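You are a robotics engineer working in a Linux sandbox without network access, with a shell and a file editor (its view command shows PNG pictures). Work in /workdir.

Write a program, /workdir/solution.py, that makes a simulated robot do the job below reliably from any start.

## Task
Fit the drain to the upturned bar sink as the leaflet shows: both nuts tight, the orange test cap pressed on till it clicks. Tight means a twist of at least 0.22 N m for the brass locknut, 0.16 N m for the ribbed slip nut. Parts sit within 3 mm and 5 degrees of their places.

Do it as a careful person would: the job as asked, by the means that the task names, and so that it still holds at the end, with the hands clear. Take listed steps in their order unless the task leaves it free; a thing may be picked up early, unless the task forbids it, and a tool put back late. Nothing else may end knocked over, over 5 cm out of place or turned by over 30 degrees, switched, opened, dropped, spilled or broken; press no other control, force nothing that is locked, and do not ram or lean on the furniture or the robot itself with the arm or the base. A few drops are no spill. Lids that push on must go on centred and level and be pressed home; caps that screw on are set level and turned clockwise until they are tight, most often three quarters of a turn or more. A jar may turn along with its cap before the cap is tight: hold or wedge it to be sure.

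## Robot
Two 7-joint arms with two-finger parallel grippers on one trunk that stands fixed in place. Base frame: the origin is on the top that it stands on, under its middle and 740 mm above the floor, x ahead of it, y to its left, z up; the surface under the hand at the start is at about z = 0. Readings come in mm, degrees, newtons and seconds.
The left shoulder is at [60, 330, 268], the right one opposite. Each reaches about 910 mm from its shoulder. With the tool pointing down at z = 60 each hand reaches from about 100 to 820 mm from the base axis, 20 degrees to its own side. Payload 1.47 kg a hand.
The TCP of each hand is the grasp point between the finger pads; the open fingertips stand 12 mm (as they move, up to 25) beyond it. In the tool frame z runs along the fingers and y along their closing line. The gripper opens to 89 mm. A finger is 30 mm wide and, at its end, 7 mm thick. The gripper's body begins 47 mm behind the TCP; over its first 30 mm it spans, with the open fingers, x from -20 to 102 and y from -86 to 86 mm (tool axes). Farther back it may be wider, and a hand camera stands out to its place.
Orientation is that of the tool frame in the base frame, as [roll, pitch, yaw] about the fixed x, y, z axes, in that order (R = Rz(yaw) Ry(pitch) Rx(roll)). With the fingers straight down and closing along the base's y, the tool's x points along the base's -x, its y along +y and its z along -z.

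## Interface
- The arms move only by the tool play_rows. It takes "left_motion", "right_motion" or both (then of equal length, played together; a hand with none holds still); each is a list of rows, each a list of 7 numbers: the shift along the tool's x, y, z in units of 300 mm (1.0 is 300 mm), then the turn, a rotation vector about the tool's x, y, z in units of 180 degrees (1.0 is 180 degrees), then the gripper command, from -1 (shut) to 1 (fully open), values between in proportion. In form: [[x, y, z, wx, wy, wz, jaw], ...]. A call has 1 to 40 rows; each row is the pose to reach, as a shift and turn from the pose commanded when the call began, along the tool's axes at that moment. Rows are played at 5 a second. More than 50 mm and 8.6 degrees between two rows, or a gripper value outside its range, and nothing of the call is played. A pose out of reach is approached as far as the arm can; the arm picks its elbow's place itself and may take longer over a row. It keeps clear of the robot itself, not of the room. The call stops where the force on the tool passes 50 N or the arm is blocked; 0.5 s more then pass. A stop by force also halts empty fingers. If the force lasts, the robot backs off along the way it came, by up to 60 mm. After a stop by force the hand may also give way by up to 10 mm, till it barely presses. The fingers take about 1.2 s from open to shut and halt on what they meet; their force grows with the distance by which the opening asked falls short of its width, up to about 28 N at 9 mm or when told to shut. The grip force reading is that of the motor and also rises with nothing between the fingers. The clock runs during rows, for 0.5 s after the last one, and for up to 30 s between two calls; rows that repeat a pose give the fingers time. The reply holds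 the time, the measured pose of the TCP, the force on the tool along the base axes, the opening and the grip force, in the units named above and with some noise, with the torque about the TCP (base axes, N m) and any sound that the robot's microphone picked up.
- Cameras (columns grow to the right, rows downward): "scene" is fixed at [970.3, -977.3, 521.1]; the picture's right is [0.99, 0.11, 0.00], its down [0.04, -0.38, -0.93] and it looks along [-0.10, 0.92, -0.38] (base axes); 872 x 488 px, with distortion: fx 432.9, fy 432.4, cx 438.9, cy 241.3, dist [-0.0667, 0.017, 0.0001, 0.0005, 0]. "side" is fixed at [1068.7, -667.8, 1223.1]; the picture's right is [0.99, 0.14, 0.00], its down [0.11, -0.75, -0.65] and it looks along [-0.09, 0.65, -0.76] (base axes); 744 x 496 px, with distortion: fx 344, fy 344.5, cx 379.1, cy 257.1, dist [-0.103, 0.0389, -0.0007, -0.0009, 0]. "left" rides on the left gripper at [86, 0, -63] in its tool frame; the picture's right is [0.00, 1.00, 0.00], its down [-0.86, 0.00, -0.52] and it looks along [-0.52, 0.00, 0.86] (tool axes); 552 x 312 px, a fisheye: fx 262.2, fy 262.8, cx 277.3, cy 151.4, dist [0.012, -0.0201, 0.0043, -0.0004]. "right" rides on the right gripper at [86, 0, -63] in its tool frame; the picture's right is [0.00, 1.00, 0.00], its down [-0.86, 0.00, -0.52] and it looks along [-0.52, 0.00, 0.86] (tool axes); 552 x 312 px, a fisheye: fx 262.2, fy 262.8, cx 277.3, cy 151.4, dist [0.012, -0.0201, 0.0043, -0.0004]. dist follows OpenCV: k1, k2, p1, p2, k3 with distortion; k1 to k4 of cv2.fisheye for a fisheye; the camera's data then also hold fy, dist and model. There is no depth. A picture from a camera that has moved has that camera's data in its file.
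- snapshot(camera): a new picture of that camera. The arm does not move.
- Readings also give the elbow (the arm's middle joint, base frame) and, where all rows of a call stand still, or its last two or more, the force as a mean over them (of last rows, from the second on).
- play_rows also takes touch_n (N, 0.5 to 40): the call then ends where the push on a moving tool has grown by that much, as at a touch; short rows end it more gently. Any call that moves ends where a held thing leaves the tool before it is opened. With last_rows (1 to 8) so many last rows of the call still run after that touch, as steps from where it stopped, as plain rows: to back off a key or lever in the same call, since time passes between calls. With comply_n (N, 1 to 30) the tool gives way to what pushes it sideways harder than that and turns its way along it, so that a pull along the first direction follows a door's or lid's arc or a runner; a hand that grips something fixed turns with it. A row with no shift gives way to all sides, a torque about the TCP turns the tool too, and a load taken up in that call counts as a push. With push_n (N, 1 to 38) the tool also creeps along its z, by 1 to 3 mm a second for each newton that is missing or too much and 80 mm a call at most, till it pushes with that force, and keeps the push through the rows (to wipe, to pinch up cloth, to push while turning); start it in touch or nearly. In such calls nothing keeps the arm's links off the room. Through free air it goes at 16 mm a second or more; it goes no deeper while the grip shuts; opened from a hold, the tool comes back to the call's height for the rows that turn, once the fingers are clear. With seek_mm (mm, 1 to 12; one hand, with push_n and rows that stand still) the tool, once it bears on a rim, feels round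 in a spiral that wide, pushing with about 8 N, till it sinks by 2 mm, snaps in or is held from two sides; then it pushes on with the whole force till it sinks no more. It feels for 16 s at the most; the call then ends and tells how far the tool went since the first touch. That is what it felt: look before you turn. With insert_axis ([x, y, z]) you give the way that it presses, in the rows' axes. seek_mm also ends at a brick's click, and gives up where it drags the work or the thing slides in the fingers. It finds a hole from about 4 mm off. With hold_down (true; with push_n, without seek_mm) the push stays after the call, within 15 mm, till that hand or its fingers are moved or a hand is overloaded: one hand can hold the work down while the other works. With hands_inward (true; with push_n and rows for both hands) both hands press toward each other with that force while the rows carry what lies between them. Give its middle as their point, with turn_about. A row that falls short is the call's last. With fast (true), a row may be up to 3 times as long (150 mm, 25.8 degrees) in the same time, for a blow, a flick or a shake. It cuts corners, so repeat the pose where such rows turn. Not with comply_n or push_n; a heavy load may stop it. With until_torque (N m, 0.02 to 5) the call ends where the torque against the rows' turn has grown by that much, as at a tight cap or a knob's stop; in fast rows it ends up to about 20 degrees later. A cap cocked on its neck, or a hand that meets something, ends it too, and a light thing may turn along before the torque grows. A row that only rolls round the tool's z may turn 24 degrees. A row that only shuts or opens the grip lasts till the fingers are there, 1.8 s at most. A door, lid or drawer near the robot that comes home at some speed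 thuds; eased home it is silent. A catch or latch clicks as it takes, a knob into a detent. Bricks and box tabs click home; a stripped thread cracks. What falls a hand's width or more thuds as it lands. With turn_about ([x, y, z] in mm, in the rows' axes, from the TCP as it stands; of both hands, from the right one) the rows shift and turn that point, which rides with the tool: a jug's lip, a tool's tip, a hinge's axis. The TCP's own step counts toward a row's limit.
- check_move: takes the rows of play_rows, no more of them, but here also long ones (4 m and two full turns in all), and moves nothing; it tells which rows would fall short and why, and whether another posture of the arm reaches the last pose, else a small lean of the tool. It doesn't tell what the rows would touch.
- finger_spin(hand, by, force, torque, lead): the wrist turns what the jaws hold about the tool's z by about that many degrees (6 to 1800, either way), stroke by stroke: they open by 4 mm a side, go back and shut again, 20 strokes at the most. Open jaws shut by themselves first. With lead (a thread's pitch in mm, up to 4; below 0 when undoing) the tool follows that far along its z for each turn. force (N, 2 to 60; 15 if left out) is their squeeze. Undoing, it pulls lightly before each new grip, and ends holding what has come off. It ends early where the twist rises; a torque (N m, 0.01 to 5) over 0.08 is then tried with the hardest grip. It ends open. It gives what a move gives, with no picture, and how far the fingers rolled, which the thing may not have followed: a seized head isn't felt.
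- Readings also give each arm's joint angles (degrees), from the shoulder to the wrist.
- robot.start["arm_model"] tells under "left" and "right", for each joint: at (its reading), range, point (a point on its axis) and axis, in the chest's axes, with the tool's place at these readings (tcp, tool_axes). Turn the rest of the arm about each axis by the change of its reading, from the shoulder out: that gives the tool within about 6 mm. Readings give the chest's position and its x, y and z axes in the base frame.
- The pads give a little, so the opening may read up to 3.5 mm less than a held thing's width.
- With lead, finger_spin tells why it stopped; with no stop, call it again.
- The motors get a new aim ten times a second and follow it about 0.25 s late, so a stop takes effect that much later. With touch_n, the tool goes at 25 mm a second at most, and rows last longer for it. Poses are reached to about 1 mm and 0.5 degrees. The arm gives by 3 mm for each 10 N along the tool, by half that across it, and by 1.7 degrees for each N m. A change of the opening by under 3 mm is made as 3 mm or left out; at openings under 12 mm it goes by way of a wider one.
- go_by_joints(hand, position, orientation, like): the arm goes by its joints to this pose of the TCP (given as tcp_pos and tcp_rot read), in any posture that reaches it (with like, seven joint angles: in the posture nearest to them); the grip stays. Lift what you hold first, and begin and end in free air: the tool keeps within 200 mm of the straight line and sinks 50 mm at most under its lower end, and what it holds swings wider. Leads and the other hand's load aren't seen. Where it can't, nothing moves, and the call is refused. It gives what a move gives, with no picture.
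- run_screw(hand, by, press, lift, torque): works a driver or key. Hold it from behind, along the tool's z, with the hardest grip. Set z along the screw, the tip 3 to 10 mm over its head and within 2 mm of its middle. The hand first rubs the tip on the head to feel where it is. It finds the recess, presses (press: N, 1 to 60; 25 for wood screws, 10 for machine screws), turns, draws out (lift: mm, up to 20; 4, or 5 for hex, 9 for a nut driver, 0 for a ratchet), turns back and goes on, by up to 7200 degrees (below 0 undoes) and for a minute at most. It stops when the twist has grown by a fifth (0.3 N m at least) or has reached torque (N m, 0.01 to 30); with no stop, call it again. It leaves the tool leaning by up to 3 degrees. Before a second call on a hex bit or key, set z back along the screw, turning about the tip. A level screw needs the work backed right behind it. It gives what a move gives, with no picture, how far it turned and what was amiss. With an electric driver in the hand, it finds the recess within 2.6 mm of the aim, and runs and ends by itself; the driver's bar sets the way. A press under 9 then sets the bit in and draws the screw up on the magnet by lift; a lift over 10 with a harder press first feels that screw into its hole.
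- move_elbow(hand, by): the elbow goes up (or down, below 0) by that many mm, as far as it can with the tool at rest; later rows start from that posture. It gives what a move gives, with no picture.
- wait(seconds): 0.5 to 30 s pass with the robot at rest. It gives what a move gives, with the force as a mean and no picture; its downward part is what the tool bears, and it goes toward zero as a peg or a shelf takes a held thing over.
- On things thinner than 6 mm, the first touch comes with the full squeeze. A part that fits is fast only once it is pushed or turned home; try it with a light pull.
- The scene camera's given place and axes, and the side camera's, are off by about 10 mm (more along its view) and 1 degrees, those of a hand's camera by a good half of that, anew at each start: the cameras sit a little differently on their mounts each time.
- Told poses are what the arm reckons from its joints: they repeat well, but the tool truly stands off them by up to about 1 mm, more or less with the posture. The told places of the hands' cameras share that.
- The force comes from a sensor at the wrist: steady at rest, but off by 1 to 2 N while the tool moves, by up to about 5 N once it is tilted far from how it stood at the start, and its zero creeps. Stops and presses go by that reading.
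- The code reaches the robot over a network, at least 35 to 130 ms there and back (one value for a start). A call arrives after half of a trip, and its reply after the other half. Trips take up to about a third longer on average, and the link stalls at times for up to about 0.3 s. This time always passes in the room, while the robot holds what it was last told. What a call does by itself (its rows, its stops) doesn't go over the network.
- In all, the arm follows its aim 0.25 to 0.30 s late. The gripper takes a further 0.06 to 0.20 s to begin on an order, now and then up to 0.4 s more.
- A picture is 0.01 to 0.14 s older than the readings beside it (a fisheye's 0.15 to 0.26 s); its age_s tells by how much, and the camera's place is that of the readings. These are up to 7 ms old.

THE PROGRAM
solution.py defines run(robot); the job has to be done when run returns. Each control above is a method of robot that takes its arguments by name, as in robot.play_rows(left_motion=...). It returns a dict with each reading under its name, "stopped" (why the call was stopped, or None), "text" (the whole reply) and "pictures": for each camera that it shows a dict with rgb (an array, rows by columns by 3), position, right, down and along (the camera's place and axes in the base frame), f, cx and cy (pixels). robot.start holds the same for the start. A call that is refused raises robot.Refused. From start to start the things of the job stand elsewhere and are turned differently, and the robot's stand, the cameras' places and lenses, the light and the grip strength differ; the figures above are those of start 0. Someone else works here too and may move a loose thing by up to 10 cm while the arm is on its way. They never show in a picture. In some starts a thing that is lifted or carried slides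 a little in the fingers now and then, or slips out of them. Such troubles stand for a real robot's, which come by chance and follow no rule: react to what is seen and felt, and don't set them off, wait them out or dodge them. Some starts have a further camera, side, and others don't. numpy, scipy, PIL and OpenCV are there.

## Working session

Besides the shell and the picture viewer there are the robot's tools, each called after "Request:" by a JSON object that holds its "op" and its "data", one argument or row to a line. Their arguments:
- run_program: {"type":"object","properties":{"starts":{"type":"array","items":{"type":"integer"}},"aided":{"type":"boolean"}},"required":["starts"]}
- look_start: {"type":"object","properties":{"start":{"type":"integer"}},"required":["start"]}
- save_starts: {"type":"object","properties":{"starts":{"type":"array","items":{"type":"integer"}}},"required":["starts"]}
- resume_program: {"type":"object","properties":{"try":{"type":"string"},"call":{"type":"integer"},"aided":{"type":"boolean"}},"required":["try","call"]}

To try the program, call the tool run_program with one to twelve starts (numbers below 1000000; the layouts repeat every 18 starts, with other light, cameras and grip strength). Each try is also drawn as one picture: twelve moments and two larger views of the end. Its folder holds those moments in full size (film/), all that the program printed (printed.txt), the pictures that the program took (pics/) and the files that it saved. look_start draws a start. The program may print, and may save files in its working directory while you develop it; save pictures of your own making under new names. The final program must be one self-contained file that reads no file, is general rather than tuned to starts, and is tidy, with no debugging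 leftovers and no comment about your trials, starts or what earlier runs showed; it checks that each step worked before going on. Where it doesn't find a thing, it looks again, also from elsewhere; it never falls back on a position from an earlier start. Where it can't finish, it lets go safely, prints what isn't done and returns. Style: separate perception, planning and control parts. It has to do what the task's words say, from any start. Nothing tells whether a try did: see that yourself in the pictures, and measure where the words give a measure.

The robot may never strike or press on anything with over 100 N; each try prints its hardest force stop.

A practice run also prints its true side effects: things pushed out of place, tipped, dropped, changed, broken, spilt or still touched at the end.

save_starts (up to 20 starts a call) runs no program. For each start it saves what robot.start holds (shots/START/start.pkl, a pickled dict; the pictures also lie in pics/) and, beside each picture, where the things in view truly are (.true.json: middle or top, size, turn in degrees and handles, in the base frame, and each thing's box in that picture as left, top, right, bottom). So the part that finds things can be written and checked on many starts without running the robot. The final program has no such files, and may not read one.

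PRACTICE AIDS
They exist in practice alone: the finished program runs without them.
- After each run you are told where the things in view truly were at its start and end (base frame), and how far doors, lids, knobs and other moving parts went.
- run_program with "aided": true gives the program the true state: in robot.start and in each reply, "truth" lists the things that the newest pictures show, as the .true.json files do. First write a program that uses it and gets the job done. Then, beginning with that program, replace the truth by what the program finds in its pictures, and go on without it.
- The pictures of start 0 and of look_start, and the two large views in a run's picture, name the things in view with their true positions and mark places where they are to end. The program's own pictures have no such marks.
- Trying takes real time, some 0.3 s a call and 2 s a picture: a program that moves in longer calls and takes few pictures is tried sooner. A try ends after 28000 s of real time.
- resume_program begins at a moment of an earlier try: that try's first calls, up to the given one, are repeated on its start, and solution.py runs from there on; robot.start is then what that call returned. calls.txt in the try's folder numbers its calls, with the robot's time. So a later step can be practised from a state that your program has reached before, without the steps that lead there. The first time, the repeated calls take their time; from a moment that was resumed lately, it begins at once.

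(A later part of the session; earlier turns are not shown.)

```bash
cd /workdir; cat src/d_kin.py src/e_plan.py
```

```text
# Capsules round the right arm's links at zero joint angles: link, two ends (from the shoulder), radius.
LINK_CAPSULES = [
    (0, (0, 30, 0), (0, 85, 0), 48), (1, (0, 85, 0), (0, 85, 85), 47), (1, (0, 85, 85), (0, 0, 110), 48),
    (1, (0, 0, 110), (0, 0, 200), 46), (2, (0, 0, 200), (52, 0, 293), 46), (2, (52, 0, 293), (52, -75, 293), 45),
    (3, (52, -75, 293), (-15, -75, 360), 43), (3, (-15, -75, 360), (-25, 0, 385), 43),
    (3, (-25, 0, 385), (-25, 0, 476), 42), (4, (-25, 0, 476), (-25, -55, 570), 41),
    (4, (-25, -55, 570), (-25, -55, 635), 41), (5, (-25, 0, 635), (-101, 0, 635), 41),
    (5, (-101, 0, 635), (-101, 0, 732), 41)]
# Capsules round the hand in the tool frame: body, knuckles, camera, its bracket, the box opposite.
HAND_CAPSULES = [
    ((0, 0, -150), (0, 0, -88), 42), ((0, -68, -62), (0, 68, -62), 19), ((88, -12, -66), (88, 12, -66), 20),
    ((40, 0, -100), (85, 0, -75), 15), ((-45, 0, -105), (-45, 0, -85), 22)]
# Capsules round the open fingers and what they may hold; these count only on the way through free air.
FINGER_CAPSULES = [((0, -55, -45), (0, -48, 8), 16), ((0, 55, -45), (0, 48, 8), 16), ((0, 0, 10), (0, 0, 30), 32)]
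JOINT_MARGIN = 9.0
JOINT_SWEEP = vec(1, 1, 0.8, 0.8, 0.4, 0.4, 0.2)


def balls_along(a, b, radius):
    return np.linspace(a, b, int(np.linalg.norm(np.subtract(b, a)) / (0.7 * radius)) + 2)


class Kinematics:
    """One arm's chain of joints and the spheres that enclose it; postures are rows of seven angles."""

    def __init__(self, start, hand):
        model = start["arm_model"][hand]
        origin, chest = np.array(start["chest position"], float), np.array(start["chest axes"], float).T
        self.points = np.array(model["point"], float) @ chest.T + origin
        self.axes = unit(np.array(model["axis"], float)) @ chest.T
        self.limits = np.array(model["range"], float) + vec(JOINT_MARGIN, -JOINT_MARGIN)
        rot, shift = (a[0] for a in self.frames(-np.array([model["at"]], float)))
        self.points = np.einsum("jab,jb->ja", rot, self.points) + shift
        self.axes = np.einsum("jab,jb->ja", rot, self.axes)
        self.tcp = rot[6] @ (chest @ model["tcp"] + origin) + shift[6]
        self.tool = Rotation.from_matrix(rot[6] @ chest @ np.array(model["tool_axes"], float).T).as_matrix()
        self.shoulder = self.points[0]
        mirror = vec(1, 1 if hand == "right" else -1, 1)
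        self.capsules = [(link, self.shoulder + mirror * a, self.shoulder + mirror * b, r) for link, a, b, r in LINK_CAPSULES]
        self.capsules += [(6, self.tcp + self.tool @ a, self.tcp + self.tool @ b, r) for a, b, r in HAND_CAPSULES + FINGER_CAPSULES]
        balls = [(link, centre, r) for link, a, b, r in self.capsules for centre in balls_along(a, b, r)]
        self.ball_link, self.ball_centre, self.ball_radius = (np.array(column) for column in zip(*balls))
        self.finger_ball_count = sum(len(balls_along(*capsule)) for capsule in FINGER_CAPSULES)
        self.column = Block.capsule(at_height(self.shoulder, 0), self.shoulder, 55)

    def frames(self, postures):
        count = len(postures)
        rot, shift = np.empty((count, 7, 3, 3)), np.empty((count, 7, 3))
        r, s = np.tile(np.eye(3), (count, 1, 1)), np.zeros((count, 3))
        for j in range(7):
            k = np.cross(np.eye(3), self.axes[j])
            angle = np.radians(postures[:, j])[:, None, None]
            step = np.eye(3) + np.sin(angle) * k + (1 - np.cos(angle)) * (k @ k)
            s = s + np.einsum("nab,nb->na", r, self.points[j] - step @ self.points[j])
            r = r @ step
            rot[:, j], shift[:, j] = r, s
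        return rot, shift

    def pose(self, posture):
        rot, shift = self.frames(np.atleast_2d(posture))
        return Pose(rot[0, 6] @ self.tcp + shift[0, 6], rot[0, 6] @ self.tool)

    def step_to(self, postures, tool):
        """One least-motion step of each posture towards a tool pose, and the error (mm) before it."""
        rot, shift = self.frames(postures)
        tcp = rot[:, 6] @ self.tcp + shift[:, 6]
        error = np.hstack([(tool.centre - tcp) / 1000, np.radians(turn_between(rot[:, 6] @ self.tool, tool.axes))])
        axes = np.einsum("njab,jb->nja", rot, self.axes)
        levers = (tcp[:, None] - np.einsum("njab,jb->nja", rot, self.points) - shift) / 1000
        jacobian = np.concatenate([np.cross(axes, levers), axes], axis=2)
        gram = np.swapaxes(jacobian, 1, 2) @ jacobian + 1e-5 * np.eye(6)
        step = np.degrees((jacobian @ np.linalg.solve(gram, error[..., None]))[..., 0])
        step /= np.maximum(np.abs(step).max(axis=1, keepdims=True) / 25.0, 1.0)
        return postures + step, np.linalg.norm(error * vec(1000, 1000, 1000, 200, 200, 200), axis=1)

    def in_range(self, postures):
        return np.all((postures > self.limits[:, 0]) & (postures < self.limits[:, 1]), axis=-1)

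    def may_reach(self, tool):
        return np.linalg.norm(tool.centre - 269 * tool.axis - self.shoulder) < 725

    def postures_for(self, tool):
        """A spread of elbow-up postures that all put the tool at this pose."""
        sign = self.axes[0, 2]
        aim = bearing(tool.centre - 269 * tool.axis - self.shoulder)
        wrist = wrap(sign * (aim - bearing(np.cross(tool.axes[:, 1], -UP))))
        seeds = np.array([(first, lean, wrap(sign * aim - first), 110, 0, 70, wrist)
                          for first in range(-165, 166, 15) for lean in (-45, -15, 15, 45)], float)
        for _ in range(14):
            seeds, error = self.step_to(seeds, tool)
        seeds = wrap(seeds)
        seeds = seeds[(error < 0.5) & self.in_range(seeds) & (seeds[:, 3] > 30) & (np.abs(seeds[:, 4]) < 120)]
        return seeds[np.unique(np.round(seeds[:, :3] / 7), axis=0, return_index=True)[1]]

    def follow(self, postures, start, end):
        """The postures (steps by starts by joints) that rows between two poses lead through, and which arrive."""
        trail, good = [], np.ones(len(postures), bool)
        for tool in poses_between(start, end, 25, 10):
            for _ in range(3):
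                postures, error = self.step_to(postures, tool)
            good &= (error < 1.0) & np.all((postures > self.limits[:, 0] - 4) & (postures < self.limits[:, 1] + 4), axis=1)
            trail.append(postures)
        return np.array(trail), good

    def balls(self, postures):
        rot, shift = self.frames(postures)
        return np.einsum("nsab,sb->nsa", rot[:, self.ball_link], self.ball_centre) + shift[:, self.ball_link]

    def blocks(self, posture, margin=15.0):
        """This arm as obstacles for the other one."""
        rot, shift = (a[0] for a in self.frames(np.array([posture], float)))
        return [self.column] + [Block.capsule(rot[j] @ a + shift[j], rot[j] @ b + shift[j], r + margin)
                                for j, a, b, r in self.capsules]

    def gaps(self, postures, blocks, fingers=True):
        """For each posture, its gap to the arm's own base and to each of the blocks."""
        used = slice(None if fingers else -self.finger_ball_count)
        balls, radii, links = self.balls(postures)[:, used], self.ball_radius[used], self.ball_link[used]
        low, high = balls.min(axis=0), balls.max(axis=0)
        gaps = np.full((len(postures), len(blocks) + 1), 100.0)
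        for i, block in enumerate(blocks):
            extent = np.abs(block.axes) @ block.half + block.radius + 100.0
            close = np.all((block.centre + extent > low) & (block.centre - extent < high), axis=1)
            if close.any():
                gaps[:, i] = (block.distance(balls[:, close]) - radii[close]).min(axis=1)
        far, near = links >= 4, links <= 1
        squares = np.sum(balls ** 2, axis=2)
        own = np.sqrt(squares[:, far, None] + squares[:, None, near] - 2 * balls[:, far] @ np.swapaxes(balls[:, near], 1, 2))
        own = np.minimum((own - radii[near]).min(axis=2), self.column.distance(balls[:, far])) - radii[far] - 10.0
        gaps[:, -1] = own.min(axis=1)
        return np.minimum(gaps, 100.0)

    def shoulder_room(self, start, blocks):
        """A test for postures: whether the upper arm can get to them from the start without squeezing past a block."""
        def cell_of(postures):
            return tuple(np.round((postures[..., :2] + (180, 120)) / 3).astype(int).T)

        balls, radii = self.upper_arm
        free = np.min([(block.distance(balls) - radii).min(axis=1) for block in blocks], axis=0).reshape(121, 81) > 13
        nearest = ndimage.distance_transform_edt(~free, return_distances=False, return_indices=True)
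        regions = ndimage.label(free)[0]
        own = regions == regions[tuple(nearest[(slice(None), *cell_of(start))])]
        return lambda postures: own[cell_of(postures)]

    @cached_property
    def upper_arm(self):
        """Centres and radii of the upper arm's spheres, for the first two joints in steps of three degrees."""
        postures = np.array([(first, second, 0, 0, 0, 0, 0) for first in range(-180, 181, 3) for second in range(-120, 121, 3)], float)
        return self.balls(postures)[:, self.ball_link <= 1], self.ball_radius[self.ball_link <= 1]

    def clearance(self, postures, blocks, fingers=True):
        return self.gaps(postures, blocks, fingers).min(axis=1)


def poses_between(start, end, step, degrees):
    """Evenly spaced tool poses after `start` up to `end`, on a straight line."""
    change = np.concatenate([end.centre - start.centre, turn_between(start.axes, end.axes)])
    count = int(max(np.linalg.norm(change[:3]) / step, np.linalg.norm(change[3:]) / degrees)) + 1
    return [start.nudged(change * (i + 1) / count) for i in range(count)]


def joint_line(a, b):
    return a + (b - a) * np.linspace(0, 1, int(np.abs(b - a).max() / 2.5) + 2)[:, None]


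def find_route(kin, start, goal, blocks, margin, tries=1500):
    """Postures from start to goal whose joint-space segments keep the margin, or None (RRT-connect)."""
    ends = np.array([start, goal])
    allowance = np.minimum(kin.clearance(ends, blocks) - 1.0, margin)

    def clear_count(line):
        away = np.abs(line[:, None] - ends).max(axis=2)
        need = np.minimum((allowance + 0.6 * np.maximum(away - 3.0, 0.0)).min(axis=1), margin)
        bad = np.flatnonzero(kin.clearance(line, blocks) < need)
        return bad[0] if len(bad) else len(line)

    def is_clear(a, b):
        line = joint_line(a, b)
        return clear_count(line) == len(line)

    def grow(tree, target):
        nodes = np.array([node for node, _ in tree])
        parent = int(np.argmin(((nodes - target) ** 2) @ vec(4, 4, 2, 2, 0.5, 0.5, 0.1)))
        line = joint_line(nodes[parent], target)
        count = clear_count(line)
        if count < len(line) and count < 4:
            return None
        tree.append((line[-1] if count == len(line) else line[count - 2], parent))
        return count == len(line)

    def trace(tree):
        index, nodes = len(tree) - 1, []
        while index is not None:
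            node, index = tree[index]
            nodes.append(node)
        return nodes

    if is_clear(start, goal):
        return [goal]
    random = np.random.default_rng(1)
    trees = [(start, None)], [(goal, None)]
    for attempt in range(tries):
        first, second = trees[attempt % 2], trees[1 - attempt % 2]
        seed = first[random.integers(len(first))][0] if random.random() < 0.6 else start + (goal - start) * random.random()
        target = np.clip(seed + random.normal(size=7) * vec(30, 18, 35, 20, 20, 20, 20), *kin.limits.T)
        if grow(first, target) is not None and grow(second, first[-1][0]):
            route = trace(trees[0])[::-1] + trace(trees[1])[1:]
            break
    else:
        return None
    for _ in range(120):
        if len(route) < 3:
            break
        i, j = np.sort(random.choice(len(route) - 1, 2, replace=False))
        a, b = (route[k] + (route[k + 1] - route[k]) * random.random() for k in (i, j))
        if is_clear(a, b):
            route = route[:i + 1] + [a, b] + route[j + 1:]
    short, i = [], 0
    while i < len(route) - 1:
        i = next(j for j in range(len(route) - 1, i, -1) if j == i + 1 or is_clear(route[i], route[j]))
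        short.append(route[i])
    return short


def evenly_spaced(route, count):
    lengths = np.concatenate([[0], np.cumsum(np.linalg.norm(np.diff(route, axis=0) * JOINT_SWEEP, axis=1) + 1e-6)])
    return np.column_stack([np.interp(np.linspace(0, lengths[-1], count), lengths, joint) for joint in np.transpose(route)])


def widen(kin, route, blocks, count=33, rounds=120):
    """The route, pushed away from the blocks like an elastic band."""
    route = evenly_spaced(route, count)
    smoothing = np.linalg.inv(np.eye(count - 2) * 5 - 2 * np.eye(count - 2, k=1) - 2 * np.eye(count - 2, k=-1))
    for pace in np.linspace(2.0, 0.2, rounds):
        probes = route[1:-1, None] + np.vstack([np.zeros(7), 0.3 * np.eye(7)])
        gaps = kin.gaps(probes.reshape(-1, 7), blocks).reshape(count - 2, 8, -1)
        urge = np.exp(-np.maximum(gaps[:, :1], 5.0) / 9.0)
        push = np.sum((gaps[:, 1:] - gaps[:, :1]) / 0.3 * urge, axis=2) + 0.02 * np.diff(route, 2, axis=0)
        step = smoothing @ push / JOINT_SWEEP
        route[1:-1] = np.clip(route[1:-1] + pace * step / max(np.abs(step).max(), 0.2), *kin.limits.T)
        route = evenly_spaced(route, count)
    return route


class Setback(Exception):
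    """A step did not work out; it may be tried again."""


def leaflet_face(leaflet):
    """Frame at the middle of the leaflet's top edge: y along that edge, z down the slope."""
    down = unit(vec(LEAFLET_FRONT - LEAFLET_BACK, 0, -LEAFLET_HEIGHT))
    return Pose(vec(LEAFLET_BACK, 0, LEAFLET_HEIGHT), frame_on(down)).carried_by(leaflet)


@dataclass
class Cell:
    """What has been seen of the workplace."""
    bench: Pose = None    # front left corner of the top; x points out at the front
    leaflet: Pose = None  # middle of its footprint; x points the way it faces
    sink: Pose = None     # middle of the spigot's top
    loose: dict = field(default_factory=dict)
    fitted: dict = field(default_factory=dict)
    unhooked: bool = False
    rail_passed: bool = False

    def stack(self):
        """The spigot and what is on it, as (shape, pose), lowest first."""
        return [(SPIGOT, self.sink)] + [(part.shape, pose) for part, pose in self.fitted.items()]

    def stack_top(self):
        return max(pose.centre[2] + shape.high for shape, pose in self.stack())

    def rail(self, rise=0.0):
        """The rod that stands out from the stud behind the bench; with `rise`, also the air above it."""
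        return Block(self.bench.place(vec(-700, -330, 458 + rise / 2)), vec(0, 190, rise / 2), self.bench.axes, 10.0)

    def room_blocks(self):
        blocks = [Block.capsule((-30, 0, 80), (-175, 0, 700), 32)]
        if self.bench is not None:
            stud = Block(self.bench.place(vec(-690, 342, 500)), vec(50, 490, 1000), self.bench.axes)
            lamp = Block(self.bench.place(vec(-1085, -328, 400)), vec(90, 120, 400), self.bench.axes)
            blocks += [self.rail(300.0 * self.rail_passed), stud, lamp]
        return blocks

    def leaflet_blocks(self):
        if self.leaflet is None:
            return [Block(vec(200, 15, 0), vec(100, 285, LEAFLET_HEIGHT + 5))]
        face, length = leaflet_face(self.leaflet), np.hypot(LEAFLET_FRONT - LEAFLET_BACK, LEAFLET_HEIGHT)
        return [Block(face.place(vec(0, 0, length / 2)), vec(3, LEAFLET_HALF, length / 2), face.axes),
                Block(face.centre, vec(0, LEAFLET_HALF, 0), face.axes, 15.0),
                Block(self.leaflet.place(vec(-35, 0, 50)), vec(60, LEAFLET_HALF, 50), self.leaflet.axes)]

    def bowl(self, margin=0.0):
        half = vec(BOWL_HALF - 20, BOWL_HALF - 20, BOWL_TOP - 20)
        return Block(at_height(self.sink.centre, 0), half, self.sink.axes, 20.0 + margin)

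    def screens(self):
        """The big things that hide the bench top."""
        rim = Block(at_height(self.sink.centre, 0), vec(RIM_HALF, RIM_HALF, 10), self.sink.axes)
        return [rim, self.bowl(), *self.leaflet_blocks()]

    def solid_blocks(self, leaflet=True):
        """What the arms keep off at all times. The hand works close to bench and bowl, so these are drawn small."""
        work = [] if self.sink is None else [Block(vec(0, 0, -20), vec(2000, 2000, 10)), self.bowl(-10)]
        return self.room_blocks() + work + (self.leaflet_blocks() if leaflet else [])

    def part_blocks(self, but=None):
        return [part.shape.bounds(pose) for part, pose in self.loose.items() if part is not but]

    def move_sink(self, pose):
        self.fitted = {part: at.within(self.sink).carried_by(pose) for part, at in self.fitted.items()}
        self.sink = pose

    def air_blocks(self):
        """What is kept clear of on the way from one place to another."""
        if self.sink is None:
            return [Block(np.zeros(3), vec(2000, 2000, 150))]
        column = Block.capsule(at_height(self.sink.centre, 0), at_height(self.sink.centre, self.stack_top() - 20), 30)
        return [Block(np.zeros(3), vec(2000, 2000, 45)), self.bowl(15), column] + self.part_blocks()


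def hand_gap(tool, opening, blocks):
    """Smallest gap between the hand, with the fingers this far open, and the blocks."""
    centres, radii = finger_balls(opening)
    for a, b, radius in HAND_CAPSULES:
        balls = balls_along(a, b, radius)
        centres, radii = np.vstack([centres, balls]), np.append(radii, [radius] * len(balls))
    return min((block.distance(tool.place(centres)) - radii).min() for block in blocks)


@dataclass
class Option:
    """One way to do a step: the first pose is reached through free air, the others by straight moves."""
    cost: float
    poses: list
    stroke: float = 0.0


@dataclass
class Plan:
    cost: float
    arm: object
    posture: np.ndarray
    option: Option


class Planner:
    """Chooses arm, posture and route so that nothing but the fingers comes near anything."""
    SAFE_GAP, GOOD_GAP = 12.0, 40.0

    def __init__(self, cell, arms):
        self.cell, self.arms = cell, arms

    def blocks_for(self, arm, leaflet=True):
        others = [block for other in self.arms if other is not arm for block in other.kin.blocks(other.posture)]
        return self.cell.solid_blocks(leaflet) + others

    def gaps_along(self, arm, postures, poses, blocks):
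        """For each posture at the first pose: the arm's least gap on straight moves through the rest."""
        gaps = arm.kin.clearance(postures, blocks, fingers=False)
        for start, end in zip(poses, poses[1:]):
            trail, good = arm.kin.follow(postures, start, end)
            along = arm.kin.clearance(trail.reshape(-1, 7), blocks, fingers=False).reshape(len(trail), -1)
            gaps, postures = np.where(good, np.minimum(gaps, along.min(axis=0)), -100.0), trail[-1]
        return gaps

    def rate(self, arm, option, blocks, in_room):
        """The best posture for an option, as a plan, or None."""
        if not all(arm.kin.may_reach(pose) for pose in option.poses):
            return None
        postures = arm.kin.postures_for(option.poses[0])
        if len(postures):
            postures = postures[(arm.kin.clearance(postures, blocks) > self.SAFE_GAP) & in_room(postures)]
        if not len(postures):
            return None
        gaps = self.gaps_along(arm, postures, option.poses, blocks)
        postures, gaps = postures[gaps > self.SAFE_GAP], gaps[gaps > self.SAFE_GAP]
        if not len(postures):
            return None
        ways = np.linspace(arm.posture, postures, 10)[1:-1]
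        way_gaps = arm.kin.clearance(ways.reshape(-1, 7), blocks).reshape(len(ways), -1).min(axis=0)
        costs = (option.cost + 0.6 * np.maximum(self.GOOD_GAP - gaps, 0) + np.clip(15 - way_gaps, 0, 30)
                 + 0.1 * np.maximum(50 - postures[:, 3], 0) + 0.03 * np.abs(postures[:, 4])
                 + np.abs(postures - arm.posture) @ vec(0.03, 0.03, 0.02, 0.0, 0.02, 0.0, 0.01))
        return Plan(costs.min(), arm, postures[np.argmin(costs)], option)

    def choose(self, options, arms, leaflet=True, accept=None, keep_off=()):
        """Workable plans, the best first. An arm that is in the way is expected to make room."""
        blocks, plans = self.cell.solid_blocks(leaflet) + list(keep_off), []
        fixed = self.cell.room_blocks() + self.cell.leaflet_blocks()
        rooms = [arm.kin.shoulder_room(arm.posture, fixed) for arm in arms]
        for option in sorted(options, key=lambda o: o.cost):
            if len(plans) > 2 and option.cost + 3.0 > min(plan.cost for plan in plans):
                break
            for arm, in_room in zip(arms, rooms):
                plan = self.rate(arm, option, blocks + [other.kin.column for other in self.arms if other is not arm], in_room)
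                if plan and (accept is None or accept(arm, option)):
                    plans.append(plan)
        return sorted(plans, key=lambda plan: plan.cost)

    def route(self, arm, posture):
        blocks = self.blocks_for(arm) + self.cell.air_blocks()
        for margin, tries in ((30, 150), (20, 400), (12, 800), (7, 1500)):
            route = find_route(arm.kin, arm.posture, posture, blocks, margin, tries)
            if route:
                return route
        return None
```

```bash
cd /workdir; cat src/f_grasp.py src/g_arm.py src/h_mover.py
```

```text
PRE_OPEN, PINCH_OPENING = 15.0, 40.0
STANDOFFS = (115.0, 50.0)
PALM = 47.0
STROKE_RESERVE = 30.0
CAMERA_PLACE, CAMERA_AXIS = vec(86, 0, -63), unit(vec(-0.52, 0, 0.86))


def leaning(yaw, lean):
    """Tool orientation with the camera on the side `yaw`, and the fingers tipped towards that side by `lean`."""
    return pointing_down(yaw) @ turn((0, lean, 0))


def view_options(target, distance, yaw, lean, freedom=30):
    """Tool poses from which the hand's camera has the target in the middle, as near to the given view as may be."""
    options = []
    for turned, tipped, nearer in itertools.product(range(-freedom, freedom + 1, 15), (0, -12, 12, 24), (0, 0.12)):
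        axes = leaning(yaw + turned, lean + tipped)
        tool = Pose(target - axes @ (CAMERA_PLACE + distance * (1 - nearer) * CAMERA_AXIS), axes)
        options.append(Option(0.3 * abs(turned) + 0.5 * abs(tipped) + 60 * nearer, [tool]))
    return options


def floor_under(part, pose):
    """Height that the fingertips may go down to beside a part; beside the rings' rails that is their board."""
    level = min(LEVELS, key=lambda height: abs(height - part.shape.lowest(pose)))
    return BOARD_TOP if level == RAIL_TOP else level


def grasp_pose(part, pose, axes):
    """Tool pose that holds the part with this orientation, and how far the fingertips then reach past its band."""
    band = pose.place(vec(0, 0, part.band))
    corner = 15.0 * abs(axes[2, 0]) + (part.width / 2 + 7) * abs(axes[2, 1])
    overlap = min(part.overlap[0], (band[2] - corner - floor_under(part, pose) - 1.5) / -axes[2, 2])
    return Pose(band - axes[:, 2] * (fingertip(part.squeeze or part.width) - overlap), axes), overlap


def grasp_orientations(part, pose, across):
    """Tool orientations whose closing line is square to the part's axis, each with what it costs.

    `across` is the bearing at which the fingers had best close, if there is one.
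    """
    if pose.tilt > 60:
        side = unit(np.cross(UP, pose.axis))
        for (lean, cost), flip in itertools.product(((50, 0), (58, 2), (42, 4), (68, 6), (79, 9), (90, 12)), (1, -1)):
            down = turn(side, -lean) @ -pose.axis
            yield np.column_stack([np.cross(flip * side, down), flip * side, down]), cost
        return
    if part.shape.flats:
        yaws = bearing(pose.axes[:, 0]) + 22.5 + np.arange(0, 360, 45)
    else:
        yaws = np.arange(0, 360, 15) + (across or 0.0)
    for yaw, lean in itertools.product(yaws, (0, 12, -12, 24, -24, 36, -36)):
        closing = unit(np.cross(-pose.axis, heading(yaw)))
        axes = np.column_stack([np.cross(closing, -pose.axis), closing, -pose.axis]) @ turn((0, lean, 0))
        askew = 0.0 if across is None else abs(wrap(yaw - 90 - across, 180))
        if axes[2, 2] < -0.72 and askew < 28:
            yield axes, 0.9 * abs(lean) + 0.6 * askew + 40 * abs(closing[2])


def grasp_options(cell, part, across=None, failed=()):
    """Ways to take a loose part; those like the tool poses that have failed cost more."""
    pose, blocks, options = cell.loose[part], [cell.bowl(), *cell.part_blocks(but=part)], []
    for axes, cost in grasp_orientations(part, pose, across):
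        tool, overlap = grasp_pose(part, pose, axes)
        poses = [tool.drawn_back(distance) for distance in STANDOFFS] + [tool]
        gap = min(hand_gap(at, part.width + PRE_OPEN, blocks) for at in (poses[1], tool.drawn_back(25), tool))
        repeats = sum((axes[:, 1] @ other.axes[:, 1]) ** 4 for other in failed if gap_xy(other.centre, tool.centre) < 25)
        if overlap >= part.overlap[1] and gap > 2:
            options.append(Option(cost + max(15 - gap, 0) + 40 * repeats, poses))
    return options


def tool_holding(held, centre, yaw):
    """Tool pose that puts a part, held at `held` in the tool frame, upright at `centre`; the fingers close along yaw - 90."""
    side = unit(vec(0, 1, 0) - held.axis * held.axis[1])
    axes = turn(UP, yaw) @ np.array([np.cross(held.axis, side), -side, held.axis])
    return Pose(centre - axes @ held.centre, axes)


def lowering(cell, part, held, target, yaw):
    """Tool poses that bring a held part down on the stack: high enough to see, just over the top, and at the lowest."""
    top = cell.stack_top()
    over, near, down = (tool_holding(held, at_height(target, z), yaw) for z in (top - part.shape.low + 60, top - part.shape.low + 8, part.release[0]))
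    palm = down.centre[2] + (PALM - 5) * -down.axis[2] - 20 * abs(down.axes[2, 0])
    return [over, near, down.raised(max(top - palm, 0.0) if part is SLIP_NUT else 0.0)]


def place_options(cell, part, held):
    options = [Option(0.0, lowering(cell, part, held, cell.sink.centre, yaw)) for yaw in range(0, 360, 30)]
    return [option for option in options if hand_gap(option.poses[-1], part.width, [cell.bowl()]) > 0]


def wrench_pose(part, nut, yaw):
    """Tool pose whose fingers hold a nut on the spigot."""
    thread = THREADS[part]
    axes = leaning(yaw, thread.lean)
    return Pose(nut - axes[:, 2] * (fingertip(part.width) - thread.overlap), axes)


def wrench_options(part, pose):
    """Ways to reach a nut and to turn it through a stroke. Their poses: far, near, holding, and along the stroke."""
    yaws = bearing(pose.axes[:, 0]) + 22.5 + np.arange(0, 360, 45) if part.shape.flats else np.arange(0, 360, 20)
    options = []
    for (rank, stroke), yaw in itertools.product(enumerate(THREADS[part].strokes), yaws):
        arc = [wrench_pose(part, pose.centre, yaw - angle) for angle in np.arange(0, stroke + STROKE_RESERVE + 1, 30)]
        options.append(Option(12.0 * rank, [arc[0].drawn_back(100).raised(50), arc[0].drawn_back(55), *arc], stroke))
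    return options


def press_options(top):
    """Shut fingertips straight down on a point: high above it, just above it, and pressing."""
    return [Option(0.0, [Pose(top + UP * (fingertip(0) + rise), pointing_down(yaw)) for rise in (70, 6, -15)]) for yaw in range(0, 360, 30)]


def pinch_options(leaflet, shift):
    """Ways to pinch the leaflet's top edge and to slide it along that edge."""
    face, options = leaflet_face(leaflet), []
    for along, side, swing in itertools.product((-40, -100, -160), (90, -90), (0, 20, -20, 40, -40)):
        axes = face.axes @ turn(UP, side) @ turn((0, swing, 0))
        tool = Pose(face.place(vec(0, along, 18)) - fingertip(0) * axes[:, 2], axes)
        options.append(Option(0.15 * abs(swing), [tool.drawn_back(90), tool, Pose(tool.centre + shift, axes)]))
    return options


def is_hooked(cell, kin, posture):
    """Whether the arm reaches forward over the rod behind the bench, with its elbow behind it and well short of its free end."""
    rod = cell.rail(300.0)
    elbow = (kin.balls(posture[None])[0, kin.ball_link == 2][-1] - rod.centre) @ rod.axes
    return kin.clearance(posture[None], [rod])[0] < 0 and elbow[0] < 0 and elbow[1] > 70 - rod.half[1]


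def unhooking(posture):
    """Postures that lead the left arm's elbow round the rod's free end, leaning back while the shoulder swings."""
    return np.array([posture, (min(posture[0], 0), -58, 0, 120, 0, 70, 0.8 * posture[6]), (-72, -70, 0, 103, 0, 64, 0.4 * posture[6]),
                     (-105, -67, 15, 102, 0, 62, 0.2 * posture[6]), (-110, -40, 70, 105, 10, 62, 0), (-125, -22, 120, 105, 15, 60, 0)])


def leaflet_shift(cell, kin, route):
    """The least slide of the leaflet along its edge that takes it out of the route's way."""
    postures = evenly_spaced(route, 80)
    for distance in range(0, 200, 10):
        shift = -distance * cell.leaflet.axes[:, 1]
        moved = replace(cell, leaflet=Pose(cell.leaflet.centre + shift, cell.leaflet.axes))
        if kin.gaps(postures, moved.leaflet_blocks())[:, :-1].min() > 18:
            return shift
    raise Setback("the leaflet cannot be moved out of the left arm's way")


class Arm:
    """Control of one arm. It keeps the last readings and the pose that was last commanded."""

    def __init__(self, robot, readings, name):
        self.robot, self.readings, self.name = robot, readings, name
        self.kin = Kinematics(readings, name)
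        self.aim, self.asked_opening = self.tool, self.opening
        self.mount = None
        self.snaps = 0

    def reading(self, key):
        return np.array(self.readings[f"{self.name}_{key}"], float)

    @property
    def tool(self):
        return Pose(self.reading("tcp_pos"), Rotation.from_euler("xyz", self.reading("tcp_rot"), degrees=True).as_matrix())

    @property
    def posture(self):
        return self.reading("joint angles")

    @property
    def opening(self):
        return float(self.reading("width"))

    @property
    def force(self):
        return self.reading("ft_force")

    def twist_about(self, point):
        """Torque (N m) with which the tool is held back when it turns clockwise about an upright line through the point."""
        return (self.reading("wrist_torque") + np.cross(self.tool.centre - point, self.force) / 1000)[2]

    def call(self, control, **arguments):
        try:
            reply = getattr(self.robot, control)(**arguments)
        except self.robot.Refused as refusal:
            raise Setback(f"{control} was refused: {refusal}") from refusal
        self.readings.update(reply)
        self.snaps += any(line.startswith("heard") and ("snap" in line or "click" in line) for line in reply["text"].splitlines())
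        return reply

    def play(self, poses, **options):
        """Lead the tool through the poses, one a row. Returns why it stopped early, or None."""
        jaw = float(np.clip(self.asked_opening / 44.4 - 1, -1, 1))
        for first in range(0, len(poses), 40):
            steps = [pose.within(self.aim) for pose in poses[first:first + 40]]
            rows = [[*map(float, step.centre / 300), *map(float, turn_between(np.eye(3), step.axes) / 180), jaw] for step in steps]
            reply = self.call("play_rows", **{f"{self.name}_motion": rows}, **options)
            stopped = reply["stopped"] or ("out of reach" if "out of reach" in reply["text"] else None)
            self.aim = self.tool if stopped else poses[first:first + 40][-1]
            if stopped:
                return stopped
        return None

    def move(self, goal, step=25.0):
        stopped = self.play(poses_between(self.aim, goal, step, 8.0))
        if stopped:
            raise Setback(f"the {self.name} arm was stopped: {stopped}")

    def feel(self, goal, step=1.5, force=3.5):
        """Move slowly towards the goal until something is touched; whether that happened."""
        return self.play(poses_between(self.aim, goal, step, 8.0), touch_n=force) is not None

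    def settle(self, goal):
        """Move there, and work off what the arm falls short by."""
        self.move(goal)
        for _ in range(3):
            miss = np.concatenate([goal.centre - self.tool.centre, turn_between(self.tool.axes, goal.axes)])
            if np.linalg.norm(miss[:3]) < 0.35:
                break
            self.move(self.aim.nudged(0.8 * miss))

    def shift(self, offset, step=25.0):
        self.move(Pose(self.aim.centre + offset, self.aim.axes), step)

    def grip(self, opening):
        if opening != self.asked_opening:
            self.asked_opening = opening
            self.play([self.aim])

    def go_by_joints(self, posture):
        goal = self.kin.pose(posture)
        angles = Rotation.from_matrix(goal.axes).as_euler("xyz", degrees=True)
        stopped = self.call("go_by_joints", hand=self.name, position=goal.centre.tolist(), orientation=angles.tolist(),
                            like=posture.tolist())["stopped"]
        self.aim = self.tool if stopped else goal
        if stopped:
            raise Setback(f"the {self.name} arm was stopped: {stopped}")

    def rest(self, seconds=0.5):
        self.call("wait", seconds=seconds)

    def look(self, screens):
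        """A picture from the hand's camera, once the arm is at rest."""
        self.rest()
        view = View(self.robot.snapshot(camera=self.name)["pictures"][self.name], self.tool, self.opening, screens)
        return view if self.mount is None else view.remount(self.mount)


class Mover:
    """Carries out plans: whole-arm journeys, and short straight moves that are checked beforehand."""

    def __init__(self, cell, right, left):
        self.cell, self.right, self.left, self.arms = cell, right, left, [right, left]
        self.planner = Planner(cell, self.arms)

    def other(self, arm):
        return self.left if arm is self.right else self.right

    def look(self, arm):
        other = self.other(arm)
        return arm.look(other.kin.blocks(other.posture, 0.0))

    def start(self, options, arms, leaflet=True, accept=None):
        """Bring one of the arms to the first pose of the best option that works out; returns that plan."""
        for plan in self.planner.choose(options, arms, leaflet, accept)[:4]:
            self.make_room(plan)
            if self.travel(plan.arm, plan.posture) and self.is_clear(plan.arm, plan.option.poses, leaflet):
                return plan
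        raise Setback("no safe way there was found")

    def is_clear(self, arm, poses, leaflet=True):
        blocks, posture = self.planner.blocks_for(arm, leaflet), arm.posture[None]
        now = arm.kin.clearance(posture, blocks, fingers=False)[0]
        return self.planner.gaps_along(arm, posture, [arm.tool, *poses], blocks)[0] > min(6.0, now - 2.0)

    def travel(self, arm, posture):
        """Go by joints along a planned route; it is planned anew where the arm strays from it."""
        for _ in range(3):
            route = self.planner.route(arm, posture)
            if route is None:
                return False
            if all(self.follow_leg(arm, waypoint) for waypoint in route):
                return True
        return False

    @staticmethod
    def follow_leg(arm, waypoint):
        start = arm.posture
        count = int(np.abs(waypoint - start)[:6].max() / 40) + 1
        for posture in np.linspace(start, waypoint, count + 1)[1:]:
            arm.go_by_joints(posture)
            if np.abs(arm.posture - posture).max() > 12:
                return False
        return True

    def make_room(self, plan):
        """Send the other arm away if it is near where this plan leads. The left one stays put until it is unhooked."""
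        other = self.other(plan.arm)
        if other is self.left and not self.cell.unhooked:
            return
        blocks = other.kin.blocks(other.posture)
        near = min(np.linalg.norm(pose.centre - other.tool.centre) for pose in plan.option.poses) < 250
        way = plan.arm.kin.clearance(joint_line(plan.arm.posture, plan.posture), blocks).min()
        if near or way < 35 or self.planner.gaps_along(plan.arm, plan.posture[None], plan.option.poses, blocks)[0] < 35:
            self.park(other, plan.arm.kin.blocks(plan.posture))

    def park(self, arm, keep_off=()):
        """Put an arm away to its own side."""
        side = np.sign(arm.kin.shoulder[1])
        options = [Option(0.2 * abs(angle - 30), [Pose(at_height(arm.kin.shoulder + reach * heading(side * angle), 300), pointing_down(side * angle))])
                   for angle, reach in itertools.product((30, 10, 50, -10, -25), (480, 560))]
        return any(self.travel(arm, plan.posture) for plan in self.planner.choose(options, [arm], keep_off=keep_off)[:3])

    def withdraw(self, arm):
        """Take the hand out from among the things into free air."""
        blocks = self.cell.air_blocks()
        for _ in range(8):
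            goals = [arm.aim.raised(30), arm.aim.drawn_back(30)]
            if arm.kin.clearance(arm.posture[None], blocks)[0] > 12:
                break
            for goal in [goal for goal in goals if self.is_clear(arm, [goal])][:1]:
                arm.move(goal)

    def unhook(self):
        """Bring the left elbow round the rod. Its shoulder would sweep the leaflet, so the right hand holds that aside."""
        cell, left = self.cell, self.left
        if is_hooked(cell, left.kin, left.posture):
            route, home = unhooking(left.posture), cell.leaflet
            shift = leaflet_shift(cell, left.kin, route)
            if shift.any():
                self.pinch_leaflet(shift)
                self.slide_leaflet(shift)
            try:
                for posture in widen(left.kin, route, self.planner.blocks_for(left) + cell.air_blocks())[2::2]:
                    left.go_by_joints(posture)
            finally:
                if shift.any():
                    self.slide_leaflet(home.centre - cell.leaflet.centre)
                    self.right.grip(PINCH_OPENING)
                    self.right.move(self.right.aim.drawn_back(90))
        cell.unhooked = True
        cell.rail_passed = left.kin.clearance(left.posture[None], [cell.rail(300.0)])[0] > 20

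    def pinch_leaflet(self, shift):
        right = self.right
        poses = self.start(pinch_options(self.cell.leaflet, shift), [right], leaflet=False).option.poses
        right.grip(PINCH_OPENING)
        if right.feel(poses[1], step=5.0, force=5.0):
            right.move(poses[0])
            raise Setback("the fingers did not get round the leaflet's edge")
        right.grip(0.0)

    def slide_leaflet(self, shift):
        self.right.shift(shift, step=8.0)
        self.cell.leaflet = Pose(self.cell.leaflet.centre + shift, self.cell.leaflet.axes)
```

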